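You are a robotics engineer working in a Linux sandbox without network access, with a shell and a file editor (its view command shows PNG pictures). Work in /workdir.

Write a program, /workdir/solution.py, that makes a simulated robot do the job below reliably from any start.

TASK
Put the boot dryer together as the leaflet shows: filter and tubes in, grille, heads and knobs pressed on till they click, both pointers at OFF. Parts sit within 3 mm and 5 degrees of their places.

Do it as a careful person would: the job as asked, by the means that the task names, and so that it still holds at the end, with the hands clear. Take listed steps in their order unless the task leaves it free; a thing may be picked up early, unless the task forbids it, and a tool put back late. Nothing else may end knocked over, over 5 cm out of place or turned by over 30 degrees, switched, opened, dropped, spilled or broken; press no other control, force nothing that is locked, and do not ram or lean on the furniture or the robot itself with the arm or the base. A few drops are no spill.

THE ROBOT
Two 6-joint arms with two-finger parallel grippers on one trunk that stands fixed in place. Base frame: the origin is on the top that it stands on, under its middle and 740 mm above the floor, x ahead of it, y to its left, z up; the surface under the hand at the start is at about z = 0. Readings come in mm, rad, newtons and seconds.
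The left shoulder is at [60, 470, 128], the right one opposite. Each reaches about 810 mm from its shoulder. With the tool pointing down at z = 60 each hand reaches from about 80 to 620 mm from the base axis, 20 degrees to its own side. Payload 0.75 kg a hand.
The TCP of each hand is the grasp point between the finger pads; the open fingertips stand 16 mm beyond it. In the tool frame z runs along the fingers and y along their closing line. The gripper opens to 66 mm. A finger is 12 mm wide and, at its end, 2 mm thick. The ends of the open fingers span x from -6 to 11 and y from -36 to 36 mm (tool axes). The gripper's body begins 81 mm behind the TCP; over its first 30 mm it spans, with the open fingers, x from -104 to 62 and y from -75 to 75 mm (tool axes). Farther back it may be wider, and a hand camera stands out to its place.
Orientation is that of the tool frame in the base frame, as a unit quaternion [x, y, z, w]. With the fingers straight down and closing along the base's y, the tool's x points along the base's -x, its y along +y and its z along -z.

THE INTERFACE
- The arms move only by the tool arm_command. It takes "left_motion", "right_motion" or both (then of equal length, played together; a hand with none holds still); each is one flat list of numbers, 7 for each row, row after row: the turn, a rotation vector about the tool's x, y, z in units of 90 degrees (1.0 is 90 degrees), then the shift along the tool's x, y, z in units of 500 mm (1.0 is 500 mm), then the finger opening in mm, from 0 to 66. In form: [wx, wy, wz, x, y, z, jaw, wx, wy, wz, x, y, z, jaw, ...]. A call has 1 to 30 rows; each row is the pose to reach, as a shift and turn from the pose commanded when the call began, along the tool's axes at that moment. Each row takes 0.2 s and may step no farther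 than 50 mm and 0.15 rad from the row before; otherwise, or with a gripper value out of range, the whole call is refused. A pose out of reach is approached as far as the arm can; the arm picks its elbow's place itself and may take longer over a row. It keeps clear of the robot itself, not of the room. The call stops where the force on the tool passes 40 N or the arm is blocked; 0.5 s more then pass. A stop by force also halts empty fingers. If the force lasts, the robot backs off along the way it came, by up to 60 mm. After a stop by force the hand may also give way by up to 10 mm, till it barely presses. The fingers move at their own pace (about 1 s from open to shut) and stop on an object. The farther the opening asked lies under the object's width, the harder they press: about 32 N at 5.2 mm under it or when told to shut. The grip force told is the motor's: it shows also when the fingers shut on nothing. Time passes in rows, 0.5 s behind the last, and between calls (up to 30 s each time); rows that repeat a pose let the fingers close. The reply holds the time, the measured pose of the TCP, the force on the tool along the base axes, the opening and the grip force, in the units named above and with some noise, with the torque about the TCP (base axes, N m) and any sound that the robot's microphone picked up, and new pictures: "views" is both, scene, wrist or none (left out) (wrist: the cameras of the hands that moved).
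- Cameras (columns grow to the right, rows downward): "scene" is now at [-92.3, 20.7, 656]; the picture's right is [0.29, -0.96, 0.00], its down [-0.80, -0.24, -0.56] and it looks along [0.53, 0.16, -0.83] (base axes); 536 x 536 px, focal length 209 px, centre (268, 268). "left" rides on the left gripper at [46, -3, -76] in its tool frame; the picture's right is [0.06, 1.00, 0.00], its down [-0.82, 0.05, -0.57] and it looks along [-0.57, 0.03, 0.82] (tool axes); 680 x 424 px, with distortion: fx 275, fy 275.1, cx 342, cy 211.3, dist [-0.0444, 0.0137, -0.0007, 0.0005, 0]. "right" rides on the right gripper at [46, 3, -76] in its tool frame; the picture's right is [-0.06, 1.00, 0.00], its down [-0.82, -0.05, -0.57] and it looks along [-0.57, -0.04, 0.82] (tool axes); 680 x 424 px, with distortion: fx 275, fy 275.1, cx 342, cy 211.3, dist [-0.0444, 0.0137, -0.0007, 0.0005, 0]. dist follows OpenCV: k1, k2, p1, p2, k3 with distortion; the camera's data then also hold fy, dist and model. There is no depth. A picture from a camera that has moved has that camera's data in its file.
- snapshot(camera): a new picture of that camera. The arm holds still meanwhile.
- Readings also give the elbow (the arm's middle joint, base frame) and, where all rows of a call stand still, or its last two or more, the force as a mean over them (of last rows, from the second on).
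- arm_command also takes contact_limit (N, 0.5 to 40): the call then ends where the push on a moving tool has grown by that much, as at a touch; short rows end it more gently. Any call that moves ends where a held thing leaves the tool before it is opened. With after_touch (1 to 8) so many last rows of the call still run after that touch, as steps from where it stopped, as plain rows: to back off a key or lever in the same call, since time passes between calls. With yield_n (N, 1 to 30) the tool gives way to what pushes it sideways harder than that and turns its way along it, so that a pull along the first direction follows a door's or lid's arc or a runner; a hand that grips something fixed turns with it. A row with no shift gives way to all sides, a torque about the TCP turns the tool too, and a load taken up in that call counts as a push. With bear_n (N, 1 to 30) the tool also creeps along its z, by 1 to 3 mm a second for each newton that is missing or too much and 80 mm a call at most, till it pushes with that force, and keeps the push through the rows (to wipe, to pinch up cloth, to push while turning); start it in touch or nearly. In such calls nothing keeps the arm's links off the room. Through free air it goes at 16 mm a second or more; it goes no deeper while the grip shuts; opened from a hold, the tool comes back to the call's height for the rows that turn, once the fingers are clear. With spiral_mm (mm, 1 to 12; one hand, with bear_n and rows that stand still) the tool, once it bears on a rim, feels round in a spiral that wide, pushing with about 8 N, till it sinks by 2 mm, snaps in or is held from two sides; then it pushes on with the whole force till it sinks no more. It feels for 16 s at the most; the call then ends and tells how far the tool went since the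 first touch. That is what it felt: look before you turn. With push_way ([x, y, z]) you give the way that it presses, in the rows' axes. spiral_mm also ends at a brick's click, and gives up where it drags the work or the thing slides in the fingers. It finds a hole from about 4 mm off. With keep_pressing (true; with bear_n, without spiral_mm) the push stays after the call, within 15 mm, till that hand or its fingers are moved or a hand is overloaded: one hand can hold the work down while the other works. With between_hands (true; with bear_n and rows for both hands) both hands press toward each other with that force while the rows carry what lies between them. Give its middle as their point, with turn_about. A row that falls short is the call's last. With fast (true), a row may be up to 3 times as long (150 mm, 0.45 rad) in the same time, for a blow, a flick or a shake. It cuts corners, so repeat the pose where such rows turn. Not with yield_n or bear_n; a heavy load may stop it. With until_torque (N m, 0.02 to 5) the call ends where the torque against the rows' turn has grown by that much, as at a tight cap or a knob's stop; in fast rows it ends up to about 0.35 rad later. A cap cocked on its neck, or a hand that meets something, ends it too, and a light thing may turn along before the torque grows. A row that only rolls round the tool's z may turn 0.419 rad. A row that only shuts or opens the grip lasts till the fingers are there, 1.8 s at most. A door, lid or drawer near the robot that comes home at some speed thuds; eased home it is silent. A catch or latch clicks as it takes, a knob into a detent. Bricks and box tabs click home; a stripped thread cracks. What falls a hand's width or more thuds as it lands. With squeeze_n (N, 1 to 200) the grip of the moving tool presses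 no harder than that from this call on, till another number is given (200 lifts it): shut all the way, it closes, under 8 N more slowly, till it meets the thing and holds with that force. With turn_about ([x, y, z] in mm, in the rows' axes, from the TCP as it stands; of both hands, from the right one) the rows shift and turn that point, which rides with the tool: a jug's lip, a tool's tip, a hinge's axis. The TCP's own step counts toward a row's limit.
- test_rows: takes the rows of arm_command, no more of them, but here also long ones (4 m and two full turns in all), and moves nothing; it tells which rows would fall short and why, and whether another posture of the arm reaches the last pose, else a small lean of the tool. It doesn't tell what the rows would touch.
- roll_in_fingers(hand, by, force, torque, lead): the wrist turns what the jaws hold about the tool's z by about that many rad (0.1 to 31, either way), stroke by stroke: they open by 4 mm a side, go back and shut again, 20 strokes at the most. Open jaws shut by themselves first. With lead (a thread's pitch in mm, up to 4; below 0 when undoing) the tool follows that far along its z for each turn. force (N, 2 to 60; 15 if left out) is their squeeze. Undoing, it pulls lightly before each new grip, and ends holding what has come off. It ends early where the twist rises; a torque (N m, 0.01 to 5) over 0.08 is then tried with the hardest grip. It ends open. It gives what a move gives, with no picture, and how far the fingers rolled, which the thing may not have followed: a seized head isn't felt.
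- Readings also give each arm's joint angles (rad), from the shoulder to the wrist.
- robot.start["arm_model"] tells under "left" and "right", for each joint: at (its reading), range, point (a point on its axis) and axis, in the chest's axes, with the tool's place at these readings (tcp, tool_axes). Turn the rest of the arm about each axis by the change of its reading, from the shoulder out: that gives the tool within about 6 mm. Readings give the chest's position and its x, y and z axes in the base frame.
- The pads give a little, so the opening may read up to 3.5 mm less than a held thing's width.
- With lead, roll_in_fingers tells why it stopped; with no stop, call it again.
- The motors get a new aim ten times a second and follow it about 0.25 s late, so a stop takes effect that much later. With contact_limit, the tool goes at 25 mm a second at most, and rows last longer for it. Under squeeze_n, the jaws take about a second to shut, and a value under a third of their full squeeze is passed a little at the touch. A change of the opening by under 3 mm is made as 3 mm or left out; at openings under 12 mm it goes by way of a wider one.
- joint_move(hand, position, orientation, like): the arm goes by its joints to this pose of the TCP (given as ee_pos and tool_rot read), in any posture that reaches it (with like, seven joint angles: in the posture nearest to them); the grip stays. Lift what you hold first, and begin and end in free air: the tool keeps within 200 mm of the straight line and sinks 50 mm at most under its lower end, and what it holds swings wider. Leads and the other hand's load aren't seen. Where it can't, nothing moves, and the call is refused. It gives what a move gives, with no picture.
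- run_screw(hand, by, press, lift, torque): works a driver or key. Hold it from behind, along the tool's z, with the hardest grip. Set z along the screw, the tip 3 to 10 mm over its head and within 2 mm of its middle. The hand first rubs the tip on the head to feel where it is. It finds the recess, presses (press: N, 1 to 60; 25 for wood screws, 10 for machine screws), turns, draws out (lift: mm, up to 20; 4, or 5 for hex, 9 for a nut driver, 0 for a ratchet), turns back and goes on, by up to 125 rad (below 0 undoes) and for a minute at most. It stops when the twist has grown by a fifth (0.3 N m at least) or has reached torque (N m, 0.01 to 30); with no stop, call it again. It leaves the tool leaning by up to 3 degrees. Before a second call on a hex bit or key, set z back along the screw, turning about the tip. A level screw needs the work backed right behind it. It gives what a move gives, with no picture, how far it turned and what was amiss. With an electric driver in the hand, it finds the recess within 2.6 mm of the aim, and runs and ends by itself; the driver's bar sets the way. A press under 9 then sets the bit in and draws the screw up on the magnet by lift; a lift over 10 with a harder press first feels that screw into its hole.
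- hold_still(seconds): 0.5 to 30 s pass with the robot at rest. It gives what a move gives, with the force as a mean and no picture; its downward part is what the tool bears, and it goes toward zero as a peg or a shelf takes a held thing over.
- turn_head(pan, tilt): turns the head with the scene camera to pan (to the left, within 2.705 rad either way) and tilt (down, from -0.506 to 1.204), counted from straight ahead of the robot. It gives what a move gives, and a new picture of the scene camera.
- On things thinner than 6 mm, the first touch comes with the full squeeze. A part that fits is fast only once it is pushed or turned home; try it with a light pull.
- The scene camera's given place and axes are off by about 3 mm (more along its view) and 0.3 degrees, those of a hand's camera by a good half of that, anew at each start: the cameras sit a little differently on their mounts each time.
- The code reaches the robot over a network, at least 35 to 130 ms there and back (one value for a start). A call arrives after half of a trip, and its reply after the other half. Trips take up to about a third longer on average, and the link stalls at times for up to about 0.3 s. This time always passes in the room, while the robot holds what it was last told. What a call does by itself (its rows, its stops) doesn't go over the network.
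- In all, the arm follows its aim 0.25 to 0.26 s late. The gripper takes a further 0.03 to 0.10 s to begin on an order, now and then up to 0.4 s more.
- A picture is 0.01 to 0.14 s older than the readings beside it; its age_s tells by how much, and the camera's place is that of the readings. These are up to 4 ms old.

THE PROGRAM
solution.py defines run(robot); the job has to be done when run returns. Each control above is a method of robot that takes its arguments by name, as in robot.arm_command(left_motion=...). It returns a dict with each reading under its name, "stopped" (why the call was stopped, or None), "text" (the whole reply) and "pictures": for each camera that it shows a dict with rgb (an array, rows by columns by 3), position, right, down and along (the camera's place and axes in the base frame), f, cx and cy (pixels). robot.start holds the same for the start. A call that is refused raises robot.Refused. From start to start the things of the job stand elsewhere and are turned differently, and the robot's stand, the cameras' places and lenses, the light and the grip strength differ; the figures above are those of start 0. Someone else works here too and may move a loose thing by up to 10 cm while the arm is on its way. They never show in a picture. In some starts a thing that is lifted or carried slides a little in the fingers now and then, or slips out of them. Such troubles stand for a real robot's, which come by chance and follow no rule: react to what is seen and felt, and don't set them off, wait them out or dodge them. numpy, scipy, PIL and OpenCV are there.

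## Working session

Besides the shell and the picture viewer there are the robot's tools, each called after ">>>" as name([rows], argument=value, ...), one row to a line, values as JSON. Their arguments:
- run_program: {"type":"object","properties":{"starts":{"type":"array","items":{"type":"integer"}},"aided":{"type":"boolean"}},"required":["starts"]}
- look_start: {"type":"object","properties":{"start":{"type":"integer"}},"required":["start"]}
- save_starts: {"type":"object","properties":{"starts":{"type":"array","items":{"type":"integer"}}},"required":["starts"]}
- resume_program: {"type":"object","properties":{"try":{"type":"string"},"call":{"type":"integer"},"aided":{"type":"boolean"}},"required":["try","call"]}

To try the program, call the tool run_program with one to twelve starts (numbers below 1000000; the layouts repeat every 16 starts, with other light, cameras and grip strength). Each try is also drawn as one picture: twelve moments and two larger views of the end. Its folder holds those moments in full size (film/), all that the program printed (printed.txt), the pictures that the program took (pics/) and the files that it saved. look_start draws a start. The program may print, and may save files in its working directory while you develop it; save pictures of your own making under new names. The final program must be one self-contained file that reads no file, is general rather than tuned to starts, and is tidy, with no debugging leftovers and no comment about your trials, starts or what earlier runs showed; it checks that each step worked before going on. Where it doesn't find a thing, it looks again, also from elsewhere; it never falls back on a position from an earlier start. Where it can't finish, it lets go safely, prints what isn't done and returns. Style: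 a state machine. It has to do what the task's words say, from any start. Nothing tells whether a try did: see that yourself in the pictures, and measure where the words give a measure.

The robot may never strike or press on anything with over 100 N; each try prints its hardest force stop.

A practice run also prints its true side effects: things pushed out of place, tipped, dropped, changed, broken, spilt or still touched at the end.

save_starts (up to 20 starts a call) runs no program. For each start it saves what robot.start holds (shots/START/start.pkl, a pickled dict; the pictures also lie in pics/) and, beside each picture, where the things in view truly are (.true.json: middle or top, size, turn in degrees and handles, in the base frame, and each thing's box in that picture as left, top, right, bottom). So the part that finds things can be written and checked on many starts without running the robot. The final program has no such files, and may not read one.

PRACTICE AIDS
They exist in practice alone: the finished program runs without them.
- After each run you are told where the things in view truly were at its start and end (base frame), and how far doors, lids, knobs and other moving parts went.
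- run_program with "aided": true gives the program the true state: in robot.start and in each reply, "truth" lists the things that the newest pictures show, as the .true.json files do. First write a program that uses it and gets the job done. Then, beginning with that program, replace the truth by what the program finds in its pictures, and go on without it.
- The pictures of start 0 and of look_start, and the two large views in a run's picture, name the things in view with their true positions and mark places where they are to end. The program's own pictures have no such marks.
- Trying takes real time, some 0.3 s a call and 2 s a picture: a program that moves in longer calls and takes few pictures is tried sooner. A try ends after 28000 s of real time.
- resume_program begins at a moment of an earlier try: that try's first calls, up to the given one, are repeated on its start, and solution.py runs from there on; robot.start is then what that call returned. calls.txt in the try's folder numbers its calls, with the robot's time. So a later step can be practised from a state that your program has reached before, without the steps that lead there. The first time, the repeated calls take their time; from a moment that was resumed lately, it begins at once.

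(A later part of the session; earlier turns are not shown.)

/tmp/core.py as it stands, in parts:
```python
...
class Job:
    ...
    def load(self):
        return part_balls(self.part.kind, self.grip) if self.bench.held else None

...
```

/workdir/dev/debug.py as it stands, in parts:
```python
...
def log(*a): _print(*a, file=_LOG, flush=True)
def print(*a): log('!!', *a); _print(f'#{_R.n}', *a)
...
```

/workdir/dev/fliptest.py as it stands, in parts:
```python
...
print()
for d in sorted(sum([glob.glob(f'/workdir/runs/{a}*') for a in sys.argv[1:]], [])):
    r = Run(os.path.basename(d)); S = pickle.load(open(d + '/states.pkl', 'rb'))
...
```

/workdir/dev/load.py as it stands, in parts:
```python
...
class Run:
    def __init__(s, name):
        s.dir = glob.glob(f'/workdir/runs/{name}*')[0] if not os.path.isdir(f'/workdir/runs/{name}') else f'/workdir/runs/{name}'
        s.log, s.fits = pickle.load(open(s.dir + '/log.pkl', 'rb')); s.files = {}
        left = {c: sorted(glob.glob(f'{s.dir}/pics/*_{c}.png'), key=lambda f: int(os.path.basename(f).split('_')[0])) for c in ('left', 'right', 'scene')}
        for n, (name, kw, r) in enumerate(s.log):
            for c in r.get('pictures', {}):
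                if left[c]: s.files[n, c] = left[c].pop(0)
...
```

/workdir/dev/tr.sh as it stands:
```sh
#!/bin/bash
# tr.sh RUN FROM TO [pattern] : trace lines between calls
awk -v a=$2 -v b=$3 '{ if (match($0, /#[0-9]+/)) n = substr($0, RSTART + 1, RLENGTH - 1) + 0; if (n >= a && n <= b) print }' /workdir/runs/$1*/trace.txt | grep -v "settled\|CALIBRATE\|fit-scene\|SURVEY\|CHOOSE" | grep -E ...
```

```bash
cd /workdir; W=180 dev/tr.sh 018_start35 270 349 | grep -v "fit dryer base: m=0.[89]" | head -80
```

```text
#273 PRESS
 #274 push 0 h=26.7 off [ 1. -0.6] F [ 3. -5. 1.1] gap 29.4
 #275 push 4 h=23.6 off [-0.5 1.8] F [-0.9 2.6 -1.8] gap 29.4
 #276 push 0 h=22.7 off [ 1. -0.1] F [ 3.5 -5.3 0.3] gap 29.4
 #277 push 0 h=23.0 off [ 1.3 -0.7] F [ 1.5 -3.4 0.8] gap 29.4
 #278 push 4 h=21.6 off [ 0.6 -0.3] F [ 1.9 -3.6 2.1] gap 29.4
 #279 push 2 h=22.5 off [-0. 0.5] F [-1.6 1.7 0.4] gap 29.4
 #280 push 6 h=22.4 off [0.5 1. ] F [ 2.1 -3.6 4.6] gap 29.4
 #281 push 9 h=22.5 off [0.4 1. ] F [ 2.6 -5.7 10.5] gap 29.4
 #283 fit glove tube: m=0.79 n=231 s=0.45 d=[ 0. 0.2 -0.1] [-0. -0.1 0. ]
 #283 fit glove tube: m=0.79 n=231 s=0.45 d=[ 0. 0.2 -0. ] [-0. -0.1 0. ]
 pads in part [-1. -1.3 61.4] gap 29.4 glove tube@[421.3 -80.8 142.7] lean 0 yaw -149.8 truth [414.0, -78.0, 143.0] yaw -67.0 tilt 1
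#283 ALIGN
 #286 fit glove tube: m=0.82 n=231 s=0.45 d=[-0.1 -0.1 -0. ] [-0. 0. -0.]
 #286 fit glove tube: m=0.82 n=231 s=0.45 d=[-0.1 -0.1 0. ] [0. 0.1 0. ]
 pads in part [-1. -1.3 61.4] gap 29.4 glove tube@[419.7 -83.3 151.4] lean 0 yaw -150.0 truth [413.0, -81.0, 152.0] yaw -67.0 tilt 1
#291 PRESS
 #292 push 0 h=20.6 off [ 1.3 -0.6] F [ 1.5 -1.6 -1.3] gap 29.4
 #293 push 0 h=20.6 off [ 1.4 -0.5] F [ 2.3 -4.9 2.1] gap 29.4
 #294 push 4 h=20.0 off [ 1.2 -1.2] F [ 5.3 -7.5 4.2] gap 29.4
 #295 push 7 h=19.7 off [ 0.6 -0.8] F [ 3. -5.5 6. ] gap 29.4
 #296 push 10 h=10.3 off [-2. 2.7] F [ 2.2 -4.2 2.9] gap 29.1
 #297 push 1 h=6.1 off [-1.1 0.6] F [ 1.5 -3.7 2.6] gap 29.1
 #298 push 0 h=5.6 off [-0.8 0. ] F [ 0.4 -1.3 2.5] gap 29.1
 #299 push 4 h=3.6 off [-0.7 0.2] F [ 2.6 -5.9 3.5] gap 29.1
 #300 push 2 h=2.6 off [-0.6 -0.2] F [ 2.1 -4.7 6.1] gap 29.1
 #301 push 1 h=2.6 off [-0.6 -0.2] F [-1.6 1.2 -2.3] gap 29.1
 #302 push 4 h=1.8 off [-0.2 -0.1] F [ 3.5 -5.7 3. ] gap 29.1
 #303 push 3 h=1.8 off [-0.2 -0.1] F [-0.9 1. -0.1] gap 29.1
 #304 push 7 h=1.6 off [-0.2 0. ] F [ 2.9 -4.2 6.8] gap 29.1
 #305 push 10 h=1.4 off [0.1 0.1] F [ 2.3 -3.8 6.4] gap 29.1
 #306 push 14 h=1.3 off [0.1 0.1] F [ 2.8 -6.6 10.7] gap 29.1
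#310 VERIFY
 #311 fit glove tube: m=0.34 n=311 s=0.10 d=[-2.1 -0.1 -0.5] [ -8.5 -10.9 0.1]
 lost glove tube@[420. -83.5 120.9] lean 0 yaw -149.5
!! verify: the glove tube doesn't sit in its place
#311 RECOVER
#318 SEARCH
 #322 fit dryer base: none
 #329 fit dryer base: m=0.75 n=12 s=0.21 d=[ 0.4 -0.1 0.5] [ 0. -0.1 -0. ]
 #339 fit dryer base: none
 #341 fit dryer base: m=0.63 n=394 s=0.32 d=[-0.2 -0.3 -0.6] [-0.1 -0. -0.1]
 #346 fit dryer base: m=0.70 n=300 s=0.38 d=[ 0.8 -0.7 0.3] [ 0. -0.1 -0.1]
 #348 search ['glove tube'] 1.15
 #348 search ['glove tube'] 0.95 
 glove tube@[404.2 -31.1 81.5] lean 90 yaw 61.8 r=1.10 truth [395.0, -31.0, 81.0] yaw 153.0 tilt 90
!! choose: the glove tube can't be gripped
#348 RECOVER
!! choose: the glove tube can't be gripped
#349 RECOVER
```

```bash
cd /workdir; W=200 dev/tr.sh 018_start35 235 273 | grep -v "push" | head -40; cat dev/crop.py | head -30; python3 - <<'E'
import sys; sys.path.insert(0,'/workdir/dev')
from load import *
r = Run('018_start35')
for n in range(304, 313):
    c, kw, rep = r.log[n]
    if c == 'arm_command':
        s = 'left' if 'left_motion' in kw else 'right'; print(n, s, len(kw[s+'_motion'])//7, np.round(np.array(kw[s+'_motion'][-7:])*[90,90,90,500,500,500,1],1), rep[s+'_ee_pos'], rep[s+'_contact_force'], rep[s+'_finger_gap'], [l for l in rep['text'].split('\n') if 'heard' in l])
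    print('    ', [(o['centre'], o['tilt']) for o in rep.get('truth') or [] if o['name'] in ('glove tube', 'dryer base')])
E
```

```text
#248 VERIFY
 #249 fit dryer base: m=0.91 n=323 s=0.57 d=[ 0.4 0. -0.1] [-0. -0. 0.]
 #249 fit glove tube: m=0.91 n=311 s=0.57 d=[0.1 0.3 1. ] [-0.2 -0.1 -0. ]
 RESULT glove tube@[420.1 165.1 122. ] lean 0 yaw -53.6 rel [-0.1 0.3 1. ] survey turn 36.2 truth [413.0, 166.0, 121.0] yaw -95.0 tilt 0
#251 APPROACH left glove tube@[301. 437. 55.] lean 0 yaw 0.0 tilt 37 aside=False
 #253 fit glove tube: m=0.89 n=380 s=0.50 d=[-0.4 -1.7 0.6] [1.1 0. 0. ]
#254 TAKE
 #256 fit glove tube: m=0.89 n=377 s=0.48 d=[-0.1 0.5 0. ] [ 0.1 -0. 0. ]
#261 LIFT
 #263 fit glove tube: m=0.75 n=229 s=0.39 d=[1. 1.9 1. ] [0.6 0.1 0. ]
 #263 fit glove tube: m=0.74 n=229 s=0.39 d=[1. 2. 1.] [0.5 0.1 0. ]
 pads in part [-1.1 -0.4 61.1] gap 29.4 glove tube@[302.7 434.7 100.1] lean 2 yaw -0.4 truth [295.0, 435.0, 100.0] yaw 82.0 tilt 0
#263 CARRY
 #266 fit glove tube: m=0.76 n=229 s=0.41 d=[-0.2 0.1 -0.1] [-0.1 0.1 0. ]
 #266 fit glove tube: m=0.78 n=229 s=0.40 d=[-0.2 0.1 -0.1] [-0.1 0.1 0. ]
 pads in part [-1.1 -0.6 61.2] gap 29.4 glove tube@[362.1 -86.8 164.4] lean 1 yaw -150.0 truth [355.0, -85.0, 164.0] yaw -67.0 tilt 2
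 #266 fit dryer base: m=0.95 n=171 s=0.55 d=[-0.1 -0.1 0.5] [ 0.2 -0. 0.2]
#266 ALIGN
 #269 fit glove tube: m=0.80 n=231 s=0.43 d=[ 0.1 -0.1 -0.2] [-0.6 -0.1 0. ]
 #269 fit glove tube: m=0.76 n=229 s=0.42 d=[ 0.1 -0.2 -0. ] [-0.2 -0.1 -0. ]
 pads in part [-1. -1.1 61.3] gap 29.4 glove tube@[421.2 -82.9 151.1] lean 1 yaw -149.6 truth [414.0, -81.0, 151.0] yaw -67.0 tilt 1
 #269 fit dryer base: m=0.93 n=59 s=0.36 d=[0. 1. 0.2] [ 0.1 0. -0.2]
#273 PRESS
import sys; sys.path.insert(0,'/workdir/dev')
from showtest import *
# crop.py RUN:call ... : crops round the last fitted part of that call, raw (top) 
out = []
for a in sys.argv[1:]:
    name, n = a.split(':'); R = Run(name); n = int(n)
    n = min(f[0] for f in R.fits if f[0] >= n and f[1] != 'dryer base'); a = f'{name}:{n}'; f = [f for f in R.fits if f[0] == n and f[1] != 'dryer base'][-1]
    v = R.view(m, n, f[4]); k = KINDS[f[1]]; P = f[2] @ m.from_twist(f[6]['twist']) if f[6] else f[2]
    c = v.project((P @ k.middle)[:3, 3]); r = int(275 / np.linalg.norm((P @ k.middle)[:3, 3] - v.pose[:3, 3]) * (max(k.radius, k.height / 2) * 1.6 + 6))
    img = cv2.getRectSubPix(np.ascontiguousarray(R.picture(n)[1]['rgb'][..., ::-1]), (2 * r, 2 * r), tuple(map(float, c))); s = 300 / (2 * r)
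    img = cv2.resize(img, (300, 300), interpolation=cv2.INTER_CUBIC)
    if os.environ.get('O'):
        for p in m.Outline(v, m.Thing(k, P), P).pixels: cv2.circle(img, tuple(((p - c + r) * s).astype(int)), 1, (0, 255, 0), -1)
    cv2.putText(img, a[-11:], (3, 14), 0, 0.45, (0, 255, 255)); out.append(img)
W = min(5, len(out)); out += [out[0] * 0] * (-len(out) % W)
cv2.imwrite('/tmp/a.png', np.vstack([np.hstack(out[i:i + W]) for i in range(0, len(out), W)]))
304 left 3 [-0.   1.1  0.   6.5 -0.1  5.6  0. ] [411.8, -76.6, 131.2] [2.9, -4.2, 6.8] 29.1 []
     [([409.0, 42.0, 44.0], 0), ([413.0, -80.0, 122.0], 3), ([413.0, 166.0, 121.0], 0)]
305 left 3 [-0.   1.1  0.   6.5 -0.1  5.7  0. ] [411.9, -76.6, 131.0] [2.3, -3.8, 6.4] 29.1 []
     [([409.0, 42.0, 44.0], 0), ([413.0, -80.0, 122.0], 3), ([413.0, 166.0, 121.0], 0)]
306 left 3 [-0.   1.1  0.   6.5 -0.1  5.7  0. ] [411.8, -76.4, 130.9] [2.8, -6.6, 10.7] 29.1 []
     [([409.0, 42.0, 44.0], 0), ([413.0, -80.0, 122.0], 3), ([413.0, 166.0, 121.0], 0)]
307 left 6 [ -0.1  -4.1  -0.2 -24.   -0.6 -21.6   0. ] [411.8, -76.6, 131.0] [-3.8, 2.6, -0.9] 29.1 []
     [([409.0, 42.0, 44.0], 0), ([413.0, -80.0, 122.0], 3), ([413.0, 166.0, 121.0], 0)]
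308 left 1 [-0.  0.  0.  0.  0.  0. 66.] [411.6, -77.0, 131.5] [-0.3, 0.1, -0.5] 66.0 []
     [([408.0, 41.0, 44.0], 0), ([413.0, -82.0, 121.0], 0), ([411.0, 165.0, 122.0], 1)]
309 left 6 [  0.   -0.1   0.   -0.   -0.7 -58.2  66. ] [393.7, -50.6, 168.7] [3.5, -6.6, -0.4] 66.0 []
     [([407.0, 41.0, 44.0], 0), ([395.0, -31.0, 81.0], 90), ([411.0, 165.0, 121.0], 0)]
310 left 1 [ 0. -0.  0.  0.  0. -0. 66.] [393.6, -50.4, 168.8] [3.6, -6.4, -0.4] 66.0 []
     [([407.0, 41.0, 44.0], 0), ([395.0, -31.0, 81.0], 90), ([411.0, 165.0, 121.0], 0)]
     [([407.0, 41.0, 44.0], 0), ([395.0, -31.0, 81.0], 90), ([411.0, 165.0, 121.0], 0)]
312 left 3 [-0.5  0.6  0.4  3.9  2.6  8.9 66. ] [393.1, -49.7, 168.2] [0.1, -1.0, 0.9] 66.0 []
     [([407.0, 41.0, 44.0], 0), ([395.0, -31.0, 81.0], 90), ([411.0, 165.0, 121.0], 0)]
```

```bash
cd /workdir; cat > dev/release.py <<'E'
import sys; sys.path.insert(0,'/workdir/dev')
from load import *
for d in sorted(sum([glob.glob(f'/workdir/runs/{a}*') for a in sys.argv[1:]], [])):
    log = pickle.load(open(d + '/log.pkl', 'rb'))[0]; gap = {'left': 66, 'right': 66}; out = ''
    T = lambda n, k: [o for o in log[n][2].get('truth') or [] if k in o['name']]
    for n, (c, kw, r) in enumerate(log[:-3]):
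        for s in gap:
            if s + '_motion' in kw:
                g = r[s + '_finger_gap']
                if (27 < gap[s] < 31 or 36 < gap[s] < 39.3) and g > gap[s] + 8 and r[s + '_ee_pos'][2] > 100 and T(n - 1, 'tube') and T(n - 1, 'dryer') and T(n + 2, 'dryer'):
                    p = np.array(r[s + '_ee_pos']); o = min(T(n - 1, 'tube'), key=lambda o: np.linalg.norm(o['centre'][:2] - p[:2]))
                    if np.linalg.norm(o['centre'][:2] - p[:2]) < 25 and p[2] < 215 and (gap[s] < 31) == ('glove' in o['name']):
                        o2 = min(T(n + 2, 'tube'), key=lambda x: np.linalg.norm(np.subtract(x['centre'], o['centre'])))
                        b = np.subtract(T(n + 2, 'dryer')[0]['centre'], T(n - 1, 'dryer')[0]['centre'])[:2]; mv = np.linalg.norm(np.subtract(o2['centre'], o['centre']))
                        out += f" | {o['name'][0]} h{o['centre'][2] - (121 if gap[s] < 31 else 149):.0f} t{o['tilt']}" + (f' B{b.astype(int)}' if b.any() else '') + (f' M{mv:.0f}' if mv > 4.5 else '')
                gap[s] = g
    print(os.path.basename(d), out)
E
python3 dev/release.py 011 012 013 014 018
```

```text
011_start12  | g h0 t0 | g h0 t1 | b h0 t0 | b h2 t0
011_start3 
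012_start3  | g h0 t0 | g h0 t0 | b h0 t0 | b h-66 t0
012_start8  | g h0 t0 | g h0 t1 | b h-66 t0
013_start16  | g h1 t1 | g h1 t3 | b h1 t1 | b h0 t0
013_start17  | g h0 t1 | g h0 t0 | b h0 t0 | b h0 t0 | g h0 t1
013_start18 
013_start19  | g h0 t0 | g h1 t4
013_start20  | g h0 t0
013_start21  | g h0 t0
013_start22 
013_start23  | g h0 t0 | g h0 t1 | b h1 t0 | b h0 t0
014_start18  | g h0 t1 | g h0 t2 | b h0 t1 | b h0 t3
014_start20  | g h0 t0 | g h0 t1 | b h1 t0 | b h2 t1
014_start21  | g h1 t2 | g h1 t2 | b h0 t1 | b h0 t1
014_start24  | g h0 t0 | g h0 t0 | b h0 t1 | b h-66 t1 | b h0 t0
014_start25  | g h0 t0 | g h1 t3 | b h1 t2 | b h1 t2
014_start26  | g h0 t1 | g h3 t3 B[-1  2]
018_start32  | g h0 t1 | g h0 t1 | b h0 t2 | b h0 t0
018_start33  | g h0 t0 | g h0 t0 | b h0 t1 | b h0 t0
018_start34  | g h1 t1 | g h1 t3 | b h3 t2 M5 | b h1 t1
018_start35  | g h0 t0 | g h1 t3 B[-2 -1] M66
018_start36  | g h0 t1 | g h1 t2 | b h2 t1 | b h1 t0
018_start37  | g h0 t0 | g h0 t0 | b h0 t1 | b h1 t0
018_start38  | g h0 t0 | b h-66 t1 | g h1 t1 | b h0 t0 | b h0 t0
018_start39  | g h0 t1 | g h0 t1 | b h0 t0 | b h0 t0
```

```bash
cd /workdir; cat dev/showtest.py | head -30; W=200 dev/tr.sh 018_start36 165 265 | grep -v "fit dryer base: m=0.[89]\|fit heat" | head -70
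```

```text
import sys; sys.path.insert(0,'/workdir/dev')
from masktest import *
KINDS = {k.name: k for k in (m.FILTER, m.GRILLE, m.HEAT_KNOB, m.TIMER_KNOB, m.GLOVE_TUBE, m.BOOT_TUBE, m.GLOVE_HEAD, m.BOOT_HEAD, m.HOUSING, m.LEAFLET)}
def bench_at(R, n):
    S = pickle.load(open(R.dir + '/states.pkl', 'rb')); st = [s for s in S if s[0] < n][-1]
    r, arms, cal = arms_at(R, n); b = m.Bench(r, arms, cal)
    b.things += [m.Thing(KINDS[k], p) for k, p in st[2]]
    b.dryer = next(t for t in b.things if t.kind is m.HOUSING); b.leaflet = next((t for t in b.things if t.kind is m.LEAFLET), None)
    return b, b.mask_robot(R.view(m, n))
if __name__ == '__main__':
    out = []
    for a in sys.argv[1:]:
        name, n = a.split(':'); R = Run(name); n = int(n); b, v = bench_at(R, n)
        img = np.ascontiguousarray(R.picture(n)[1]['rgb'][..., ::-1]); F = m.Finder(v, [b.dryer, b.leaflet])
        c = v.project(b.dryer.pose[:3, 3] + (0, 0, 90)).astype(int); crop = lambda im: cv2.resize(im[c[1]-50:c[1]+40, c[0]-60:c[0]+60], None, fx=5, fy=5, interpolation=cv2.INTER_NEAREST)
        A = crop(img); W = crop(np.repeat((F.maps['white'] * 255).astype(np.uint8)[..., None], 3, 2))
        for p in b.things:
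            if p.kind not in (m.HOUSING, m.LEAFLET) and not b.shows(v, p):
                core = v.project(m.apply(p.pose, np.outer(np.linspace(0.25, 0.7, 5) * p.kind.height, m.UP)))
                print(a, p.kind.name, p.pose[:3, 3], v.lookup(F.tones, core).round(2).tolist())
                for q in core: cv2.circle(A, tuple(((q - c + (60.5, 50.5)) * 5).astype(int)), 2, (0, 0, 255), -1)
        out.append(np.vstack([A, W]))
    cv2.imwrite('/tmp/a.png', np.hstack(out))
 #171 fit dryer base: m=0.76 n=438 s=0.46 d=[-0.3 -0.6 0.5] [-0.1 -0.1 0. ]
 #184 fit dryer base: m=0.79 n=330 s=0.49 d=[-0.3 -0.2 -0.2] [-0. -0.1 0.1]
 #188 fit dryer base: m=1.00 n=187 s=0.65 d=[0.1 0.1 0.4] [ 0. 0.1 -0.1]
 #190 fit dryer base: none
 #192 search ['glove tube'] 1.15
 #192 search ['glove tube'] 0.95 
 glove tube@[293.1 254.2 55. ] lean 0 yaw 0.0 r=1.10 truth [287.0, 258.0, 55.0] yaw -5.0 tilt 0
#192 APPROACH left heat knob@[ 235.2 -161.6 10.2] lean 0 yaw 0.0 tilt 30 aside=False
#196 APPROACH left heat knob@[ 234.6 -160.8 9.9] lean 0 yaw -29.6 tilt 30 aside=False
#199 TAKE
#205 LIFT
 pads in part [ 1.6 -3. 16.9] gap 30.8 heat knob@[ 234.8 -158. 45.4] lean 2 yaw -27.6 truth [230.0, -155.0, 45.0] yaw -29.0 tilt 1
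#207 CARRY
 pads in part [ 1.7 -3. 16.8] gap 30.8 heat knob@[406.7 88.8 142. ] lean 1 yaw -85.1 truth [401.0, 93.0, 141.0] yaw -86.0 tilt 1
#209 ALIGN
 pads in part [ 1.9 -3.2 16.7] gap 30.8 heat knob@[384.5 67.7 103. ] lean 0 yaw -84.1 truth [379.0, 71.0, 102.0] yaw -85.0 tilt 2
#218 PRESS
 #219 push 0 h=14.0 off [ 1. -1.1] F [-2.2 2.1 1.9] gap 30.8
 #220 push 0 h=14.0 off [ 0.9 -1.1] F [-1.1 0.2 5.8] gap 30.8
 #221 push 4 h=14.0 off [ 0.9 -1.2] F [0.2 0.6 6.3] gap 30.8
 #222 push 7 h=14.0 off [ 1. -1.2] F [ 1.8 -1.4 11.8] gap 30.8
 pads in part [ 2.1 -3.3 16.6] gap 30.8 heat knob@[385.8 66.6 91.4] lean 1 yaw -83.9 truth [380.0, 70.0, 90.0] yaw -86.0 tilt 1
#224 ALIGN
 pads in part [ 2. -3.3 16.6] gap 30.8 heat knob@[385.8 67. 104. ] lean 0 yaw -84.8 truth [380.0, 71.0, 103.0] yaw -87.0 tilt 2
#229 PRESS
 #230 push 0 h=15.3 off [-0.3 0.4] F [ 1.6 -1.9 -0.1] gap 30.8
 #231 push 0 h=14.5 off [ 0.2 -0.2] F [ 2.3 -1.1 1.8] gap 30.8
 #232 push 4 h=14.3 off [ 0.1 -0.1] F [ 0.8 -0.6 5.4] gap 30.8
 #233 push 7 h=14.3 off [ 0.1 -0.1] F [ 1.3 -0.3 6.4] gap 30.8
 #234 push 10 h=14.3 off [ 0.1 -0.1] F [-0.1 1.5 10.9] gap 30.8
 pads in part [ 2.1 -3.4 16.5] gap 30.8 heat knob@[385.4 67.4 91.6] lean 0 yaw -84.8 truth [380.0, 71.0, 90.0] yaw -86.0 tilt 2
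#236 ALIGN
 pads in part [ 2. -3.3 16.6] gap 30.8 heat knob@[385.1 67.3 104.8] lean 0 yaw -84.3 truth [380.0, 71.0, 104.0] yaw -86.0 tilt 2
#243 PRESS
 #244 push 0 h=14.2 off [ 0.6 -1.2] F [-1.3 0.7 5.8] gap 30.8
 #245 push 0 h=14.2 off [ 0.7 -1.3] F [1.4 0.9 7.9] gap 30.8
 pads in part [ 2.1 -3.3 16.5] gap 30.8 heat knob@[385.7 66.2 90.9] lean 0 yaw -84.0 truth [380.0, 70.0, 90.0] yaw -86.0 tilt 1
#247 ALIGN
 pads in part [ 2. -3.2 16.6] gap 30.8 heat knob@[386. 67.5 104.2] lean 0 yaw -85.1 truth [381.0, 71.0, 103.0] yaw -86.0 tilt 2
#256 PRESS
 #257 push 0 h=16.8 off [-0.1 0.2] F [ 0.7 -0.8 1.4] gap 30.8
 #258 push 0 h=14.9 off [-0.1 0.2] F [0.4 0. 1.9] gap 30.8
 #259 push 0 h=14.4 off [-0.1 -0. ] F [0.9 0.7 8.3] gap 30.8
 pads in part [ 2. -3.5 16.5] gap 30.8 heat knob@[384.3 67.3 91.3] lean 0 yaw -83.8 truth [379.0, 70.0, 90.0] yaw -86.0 tilt 2
!! press: the heat knob doesn't go in
#261 RECOVER
```

```bash
cd /workdir; ls; wc -l src/*.py
```

```text
dev
pics
runs
shots
solution.py
src
start0
  156 src/a_geometry.py
  153 src/b_shapes.py
  230 src/c_vision.py
  284 src/d_finding.py
  237 src/e_arm.py
  256 src/f_plan.py
  155 src/g_bench.py
  547 src/h_job.py
 2018 total
```

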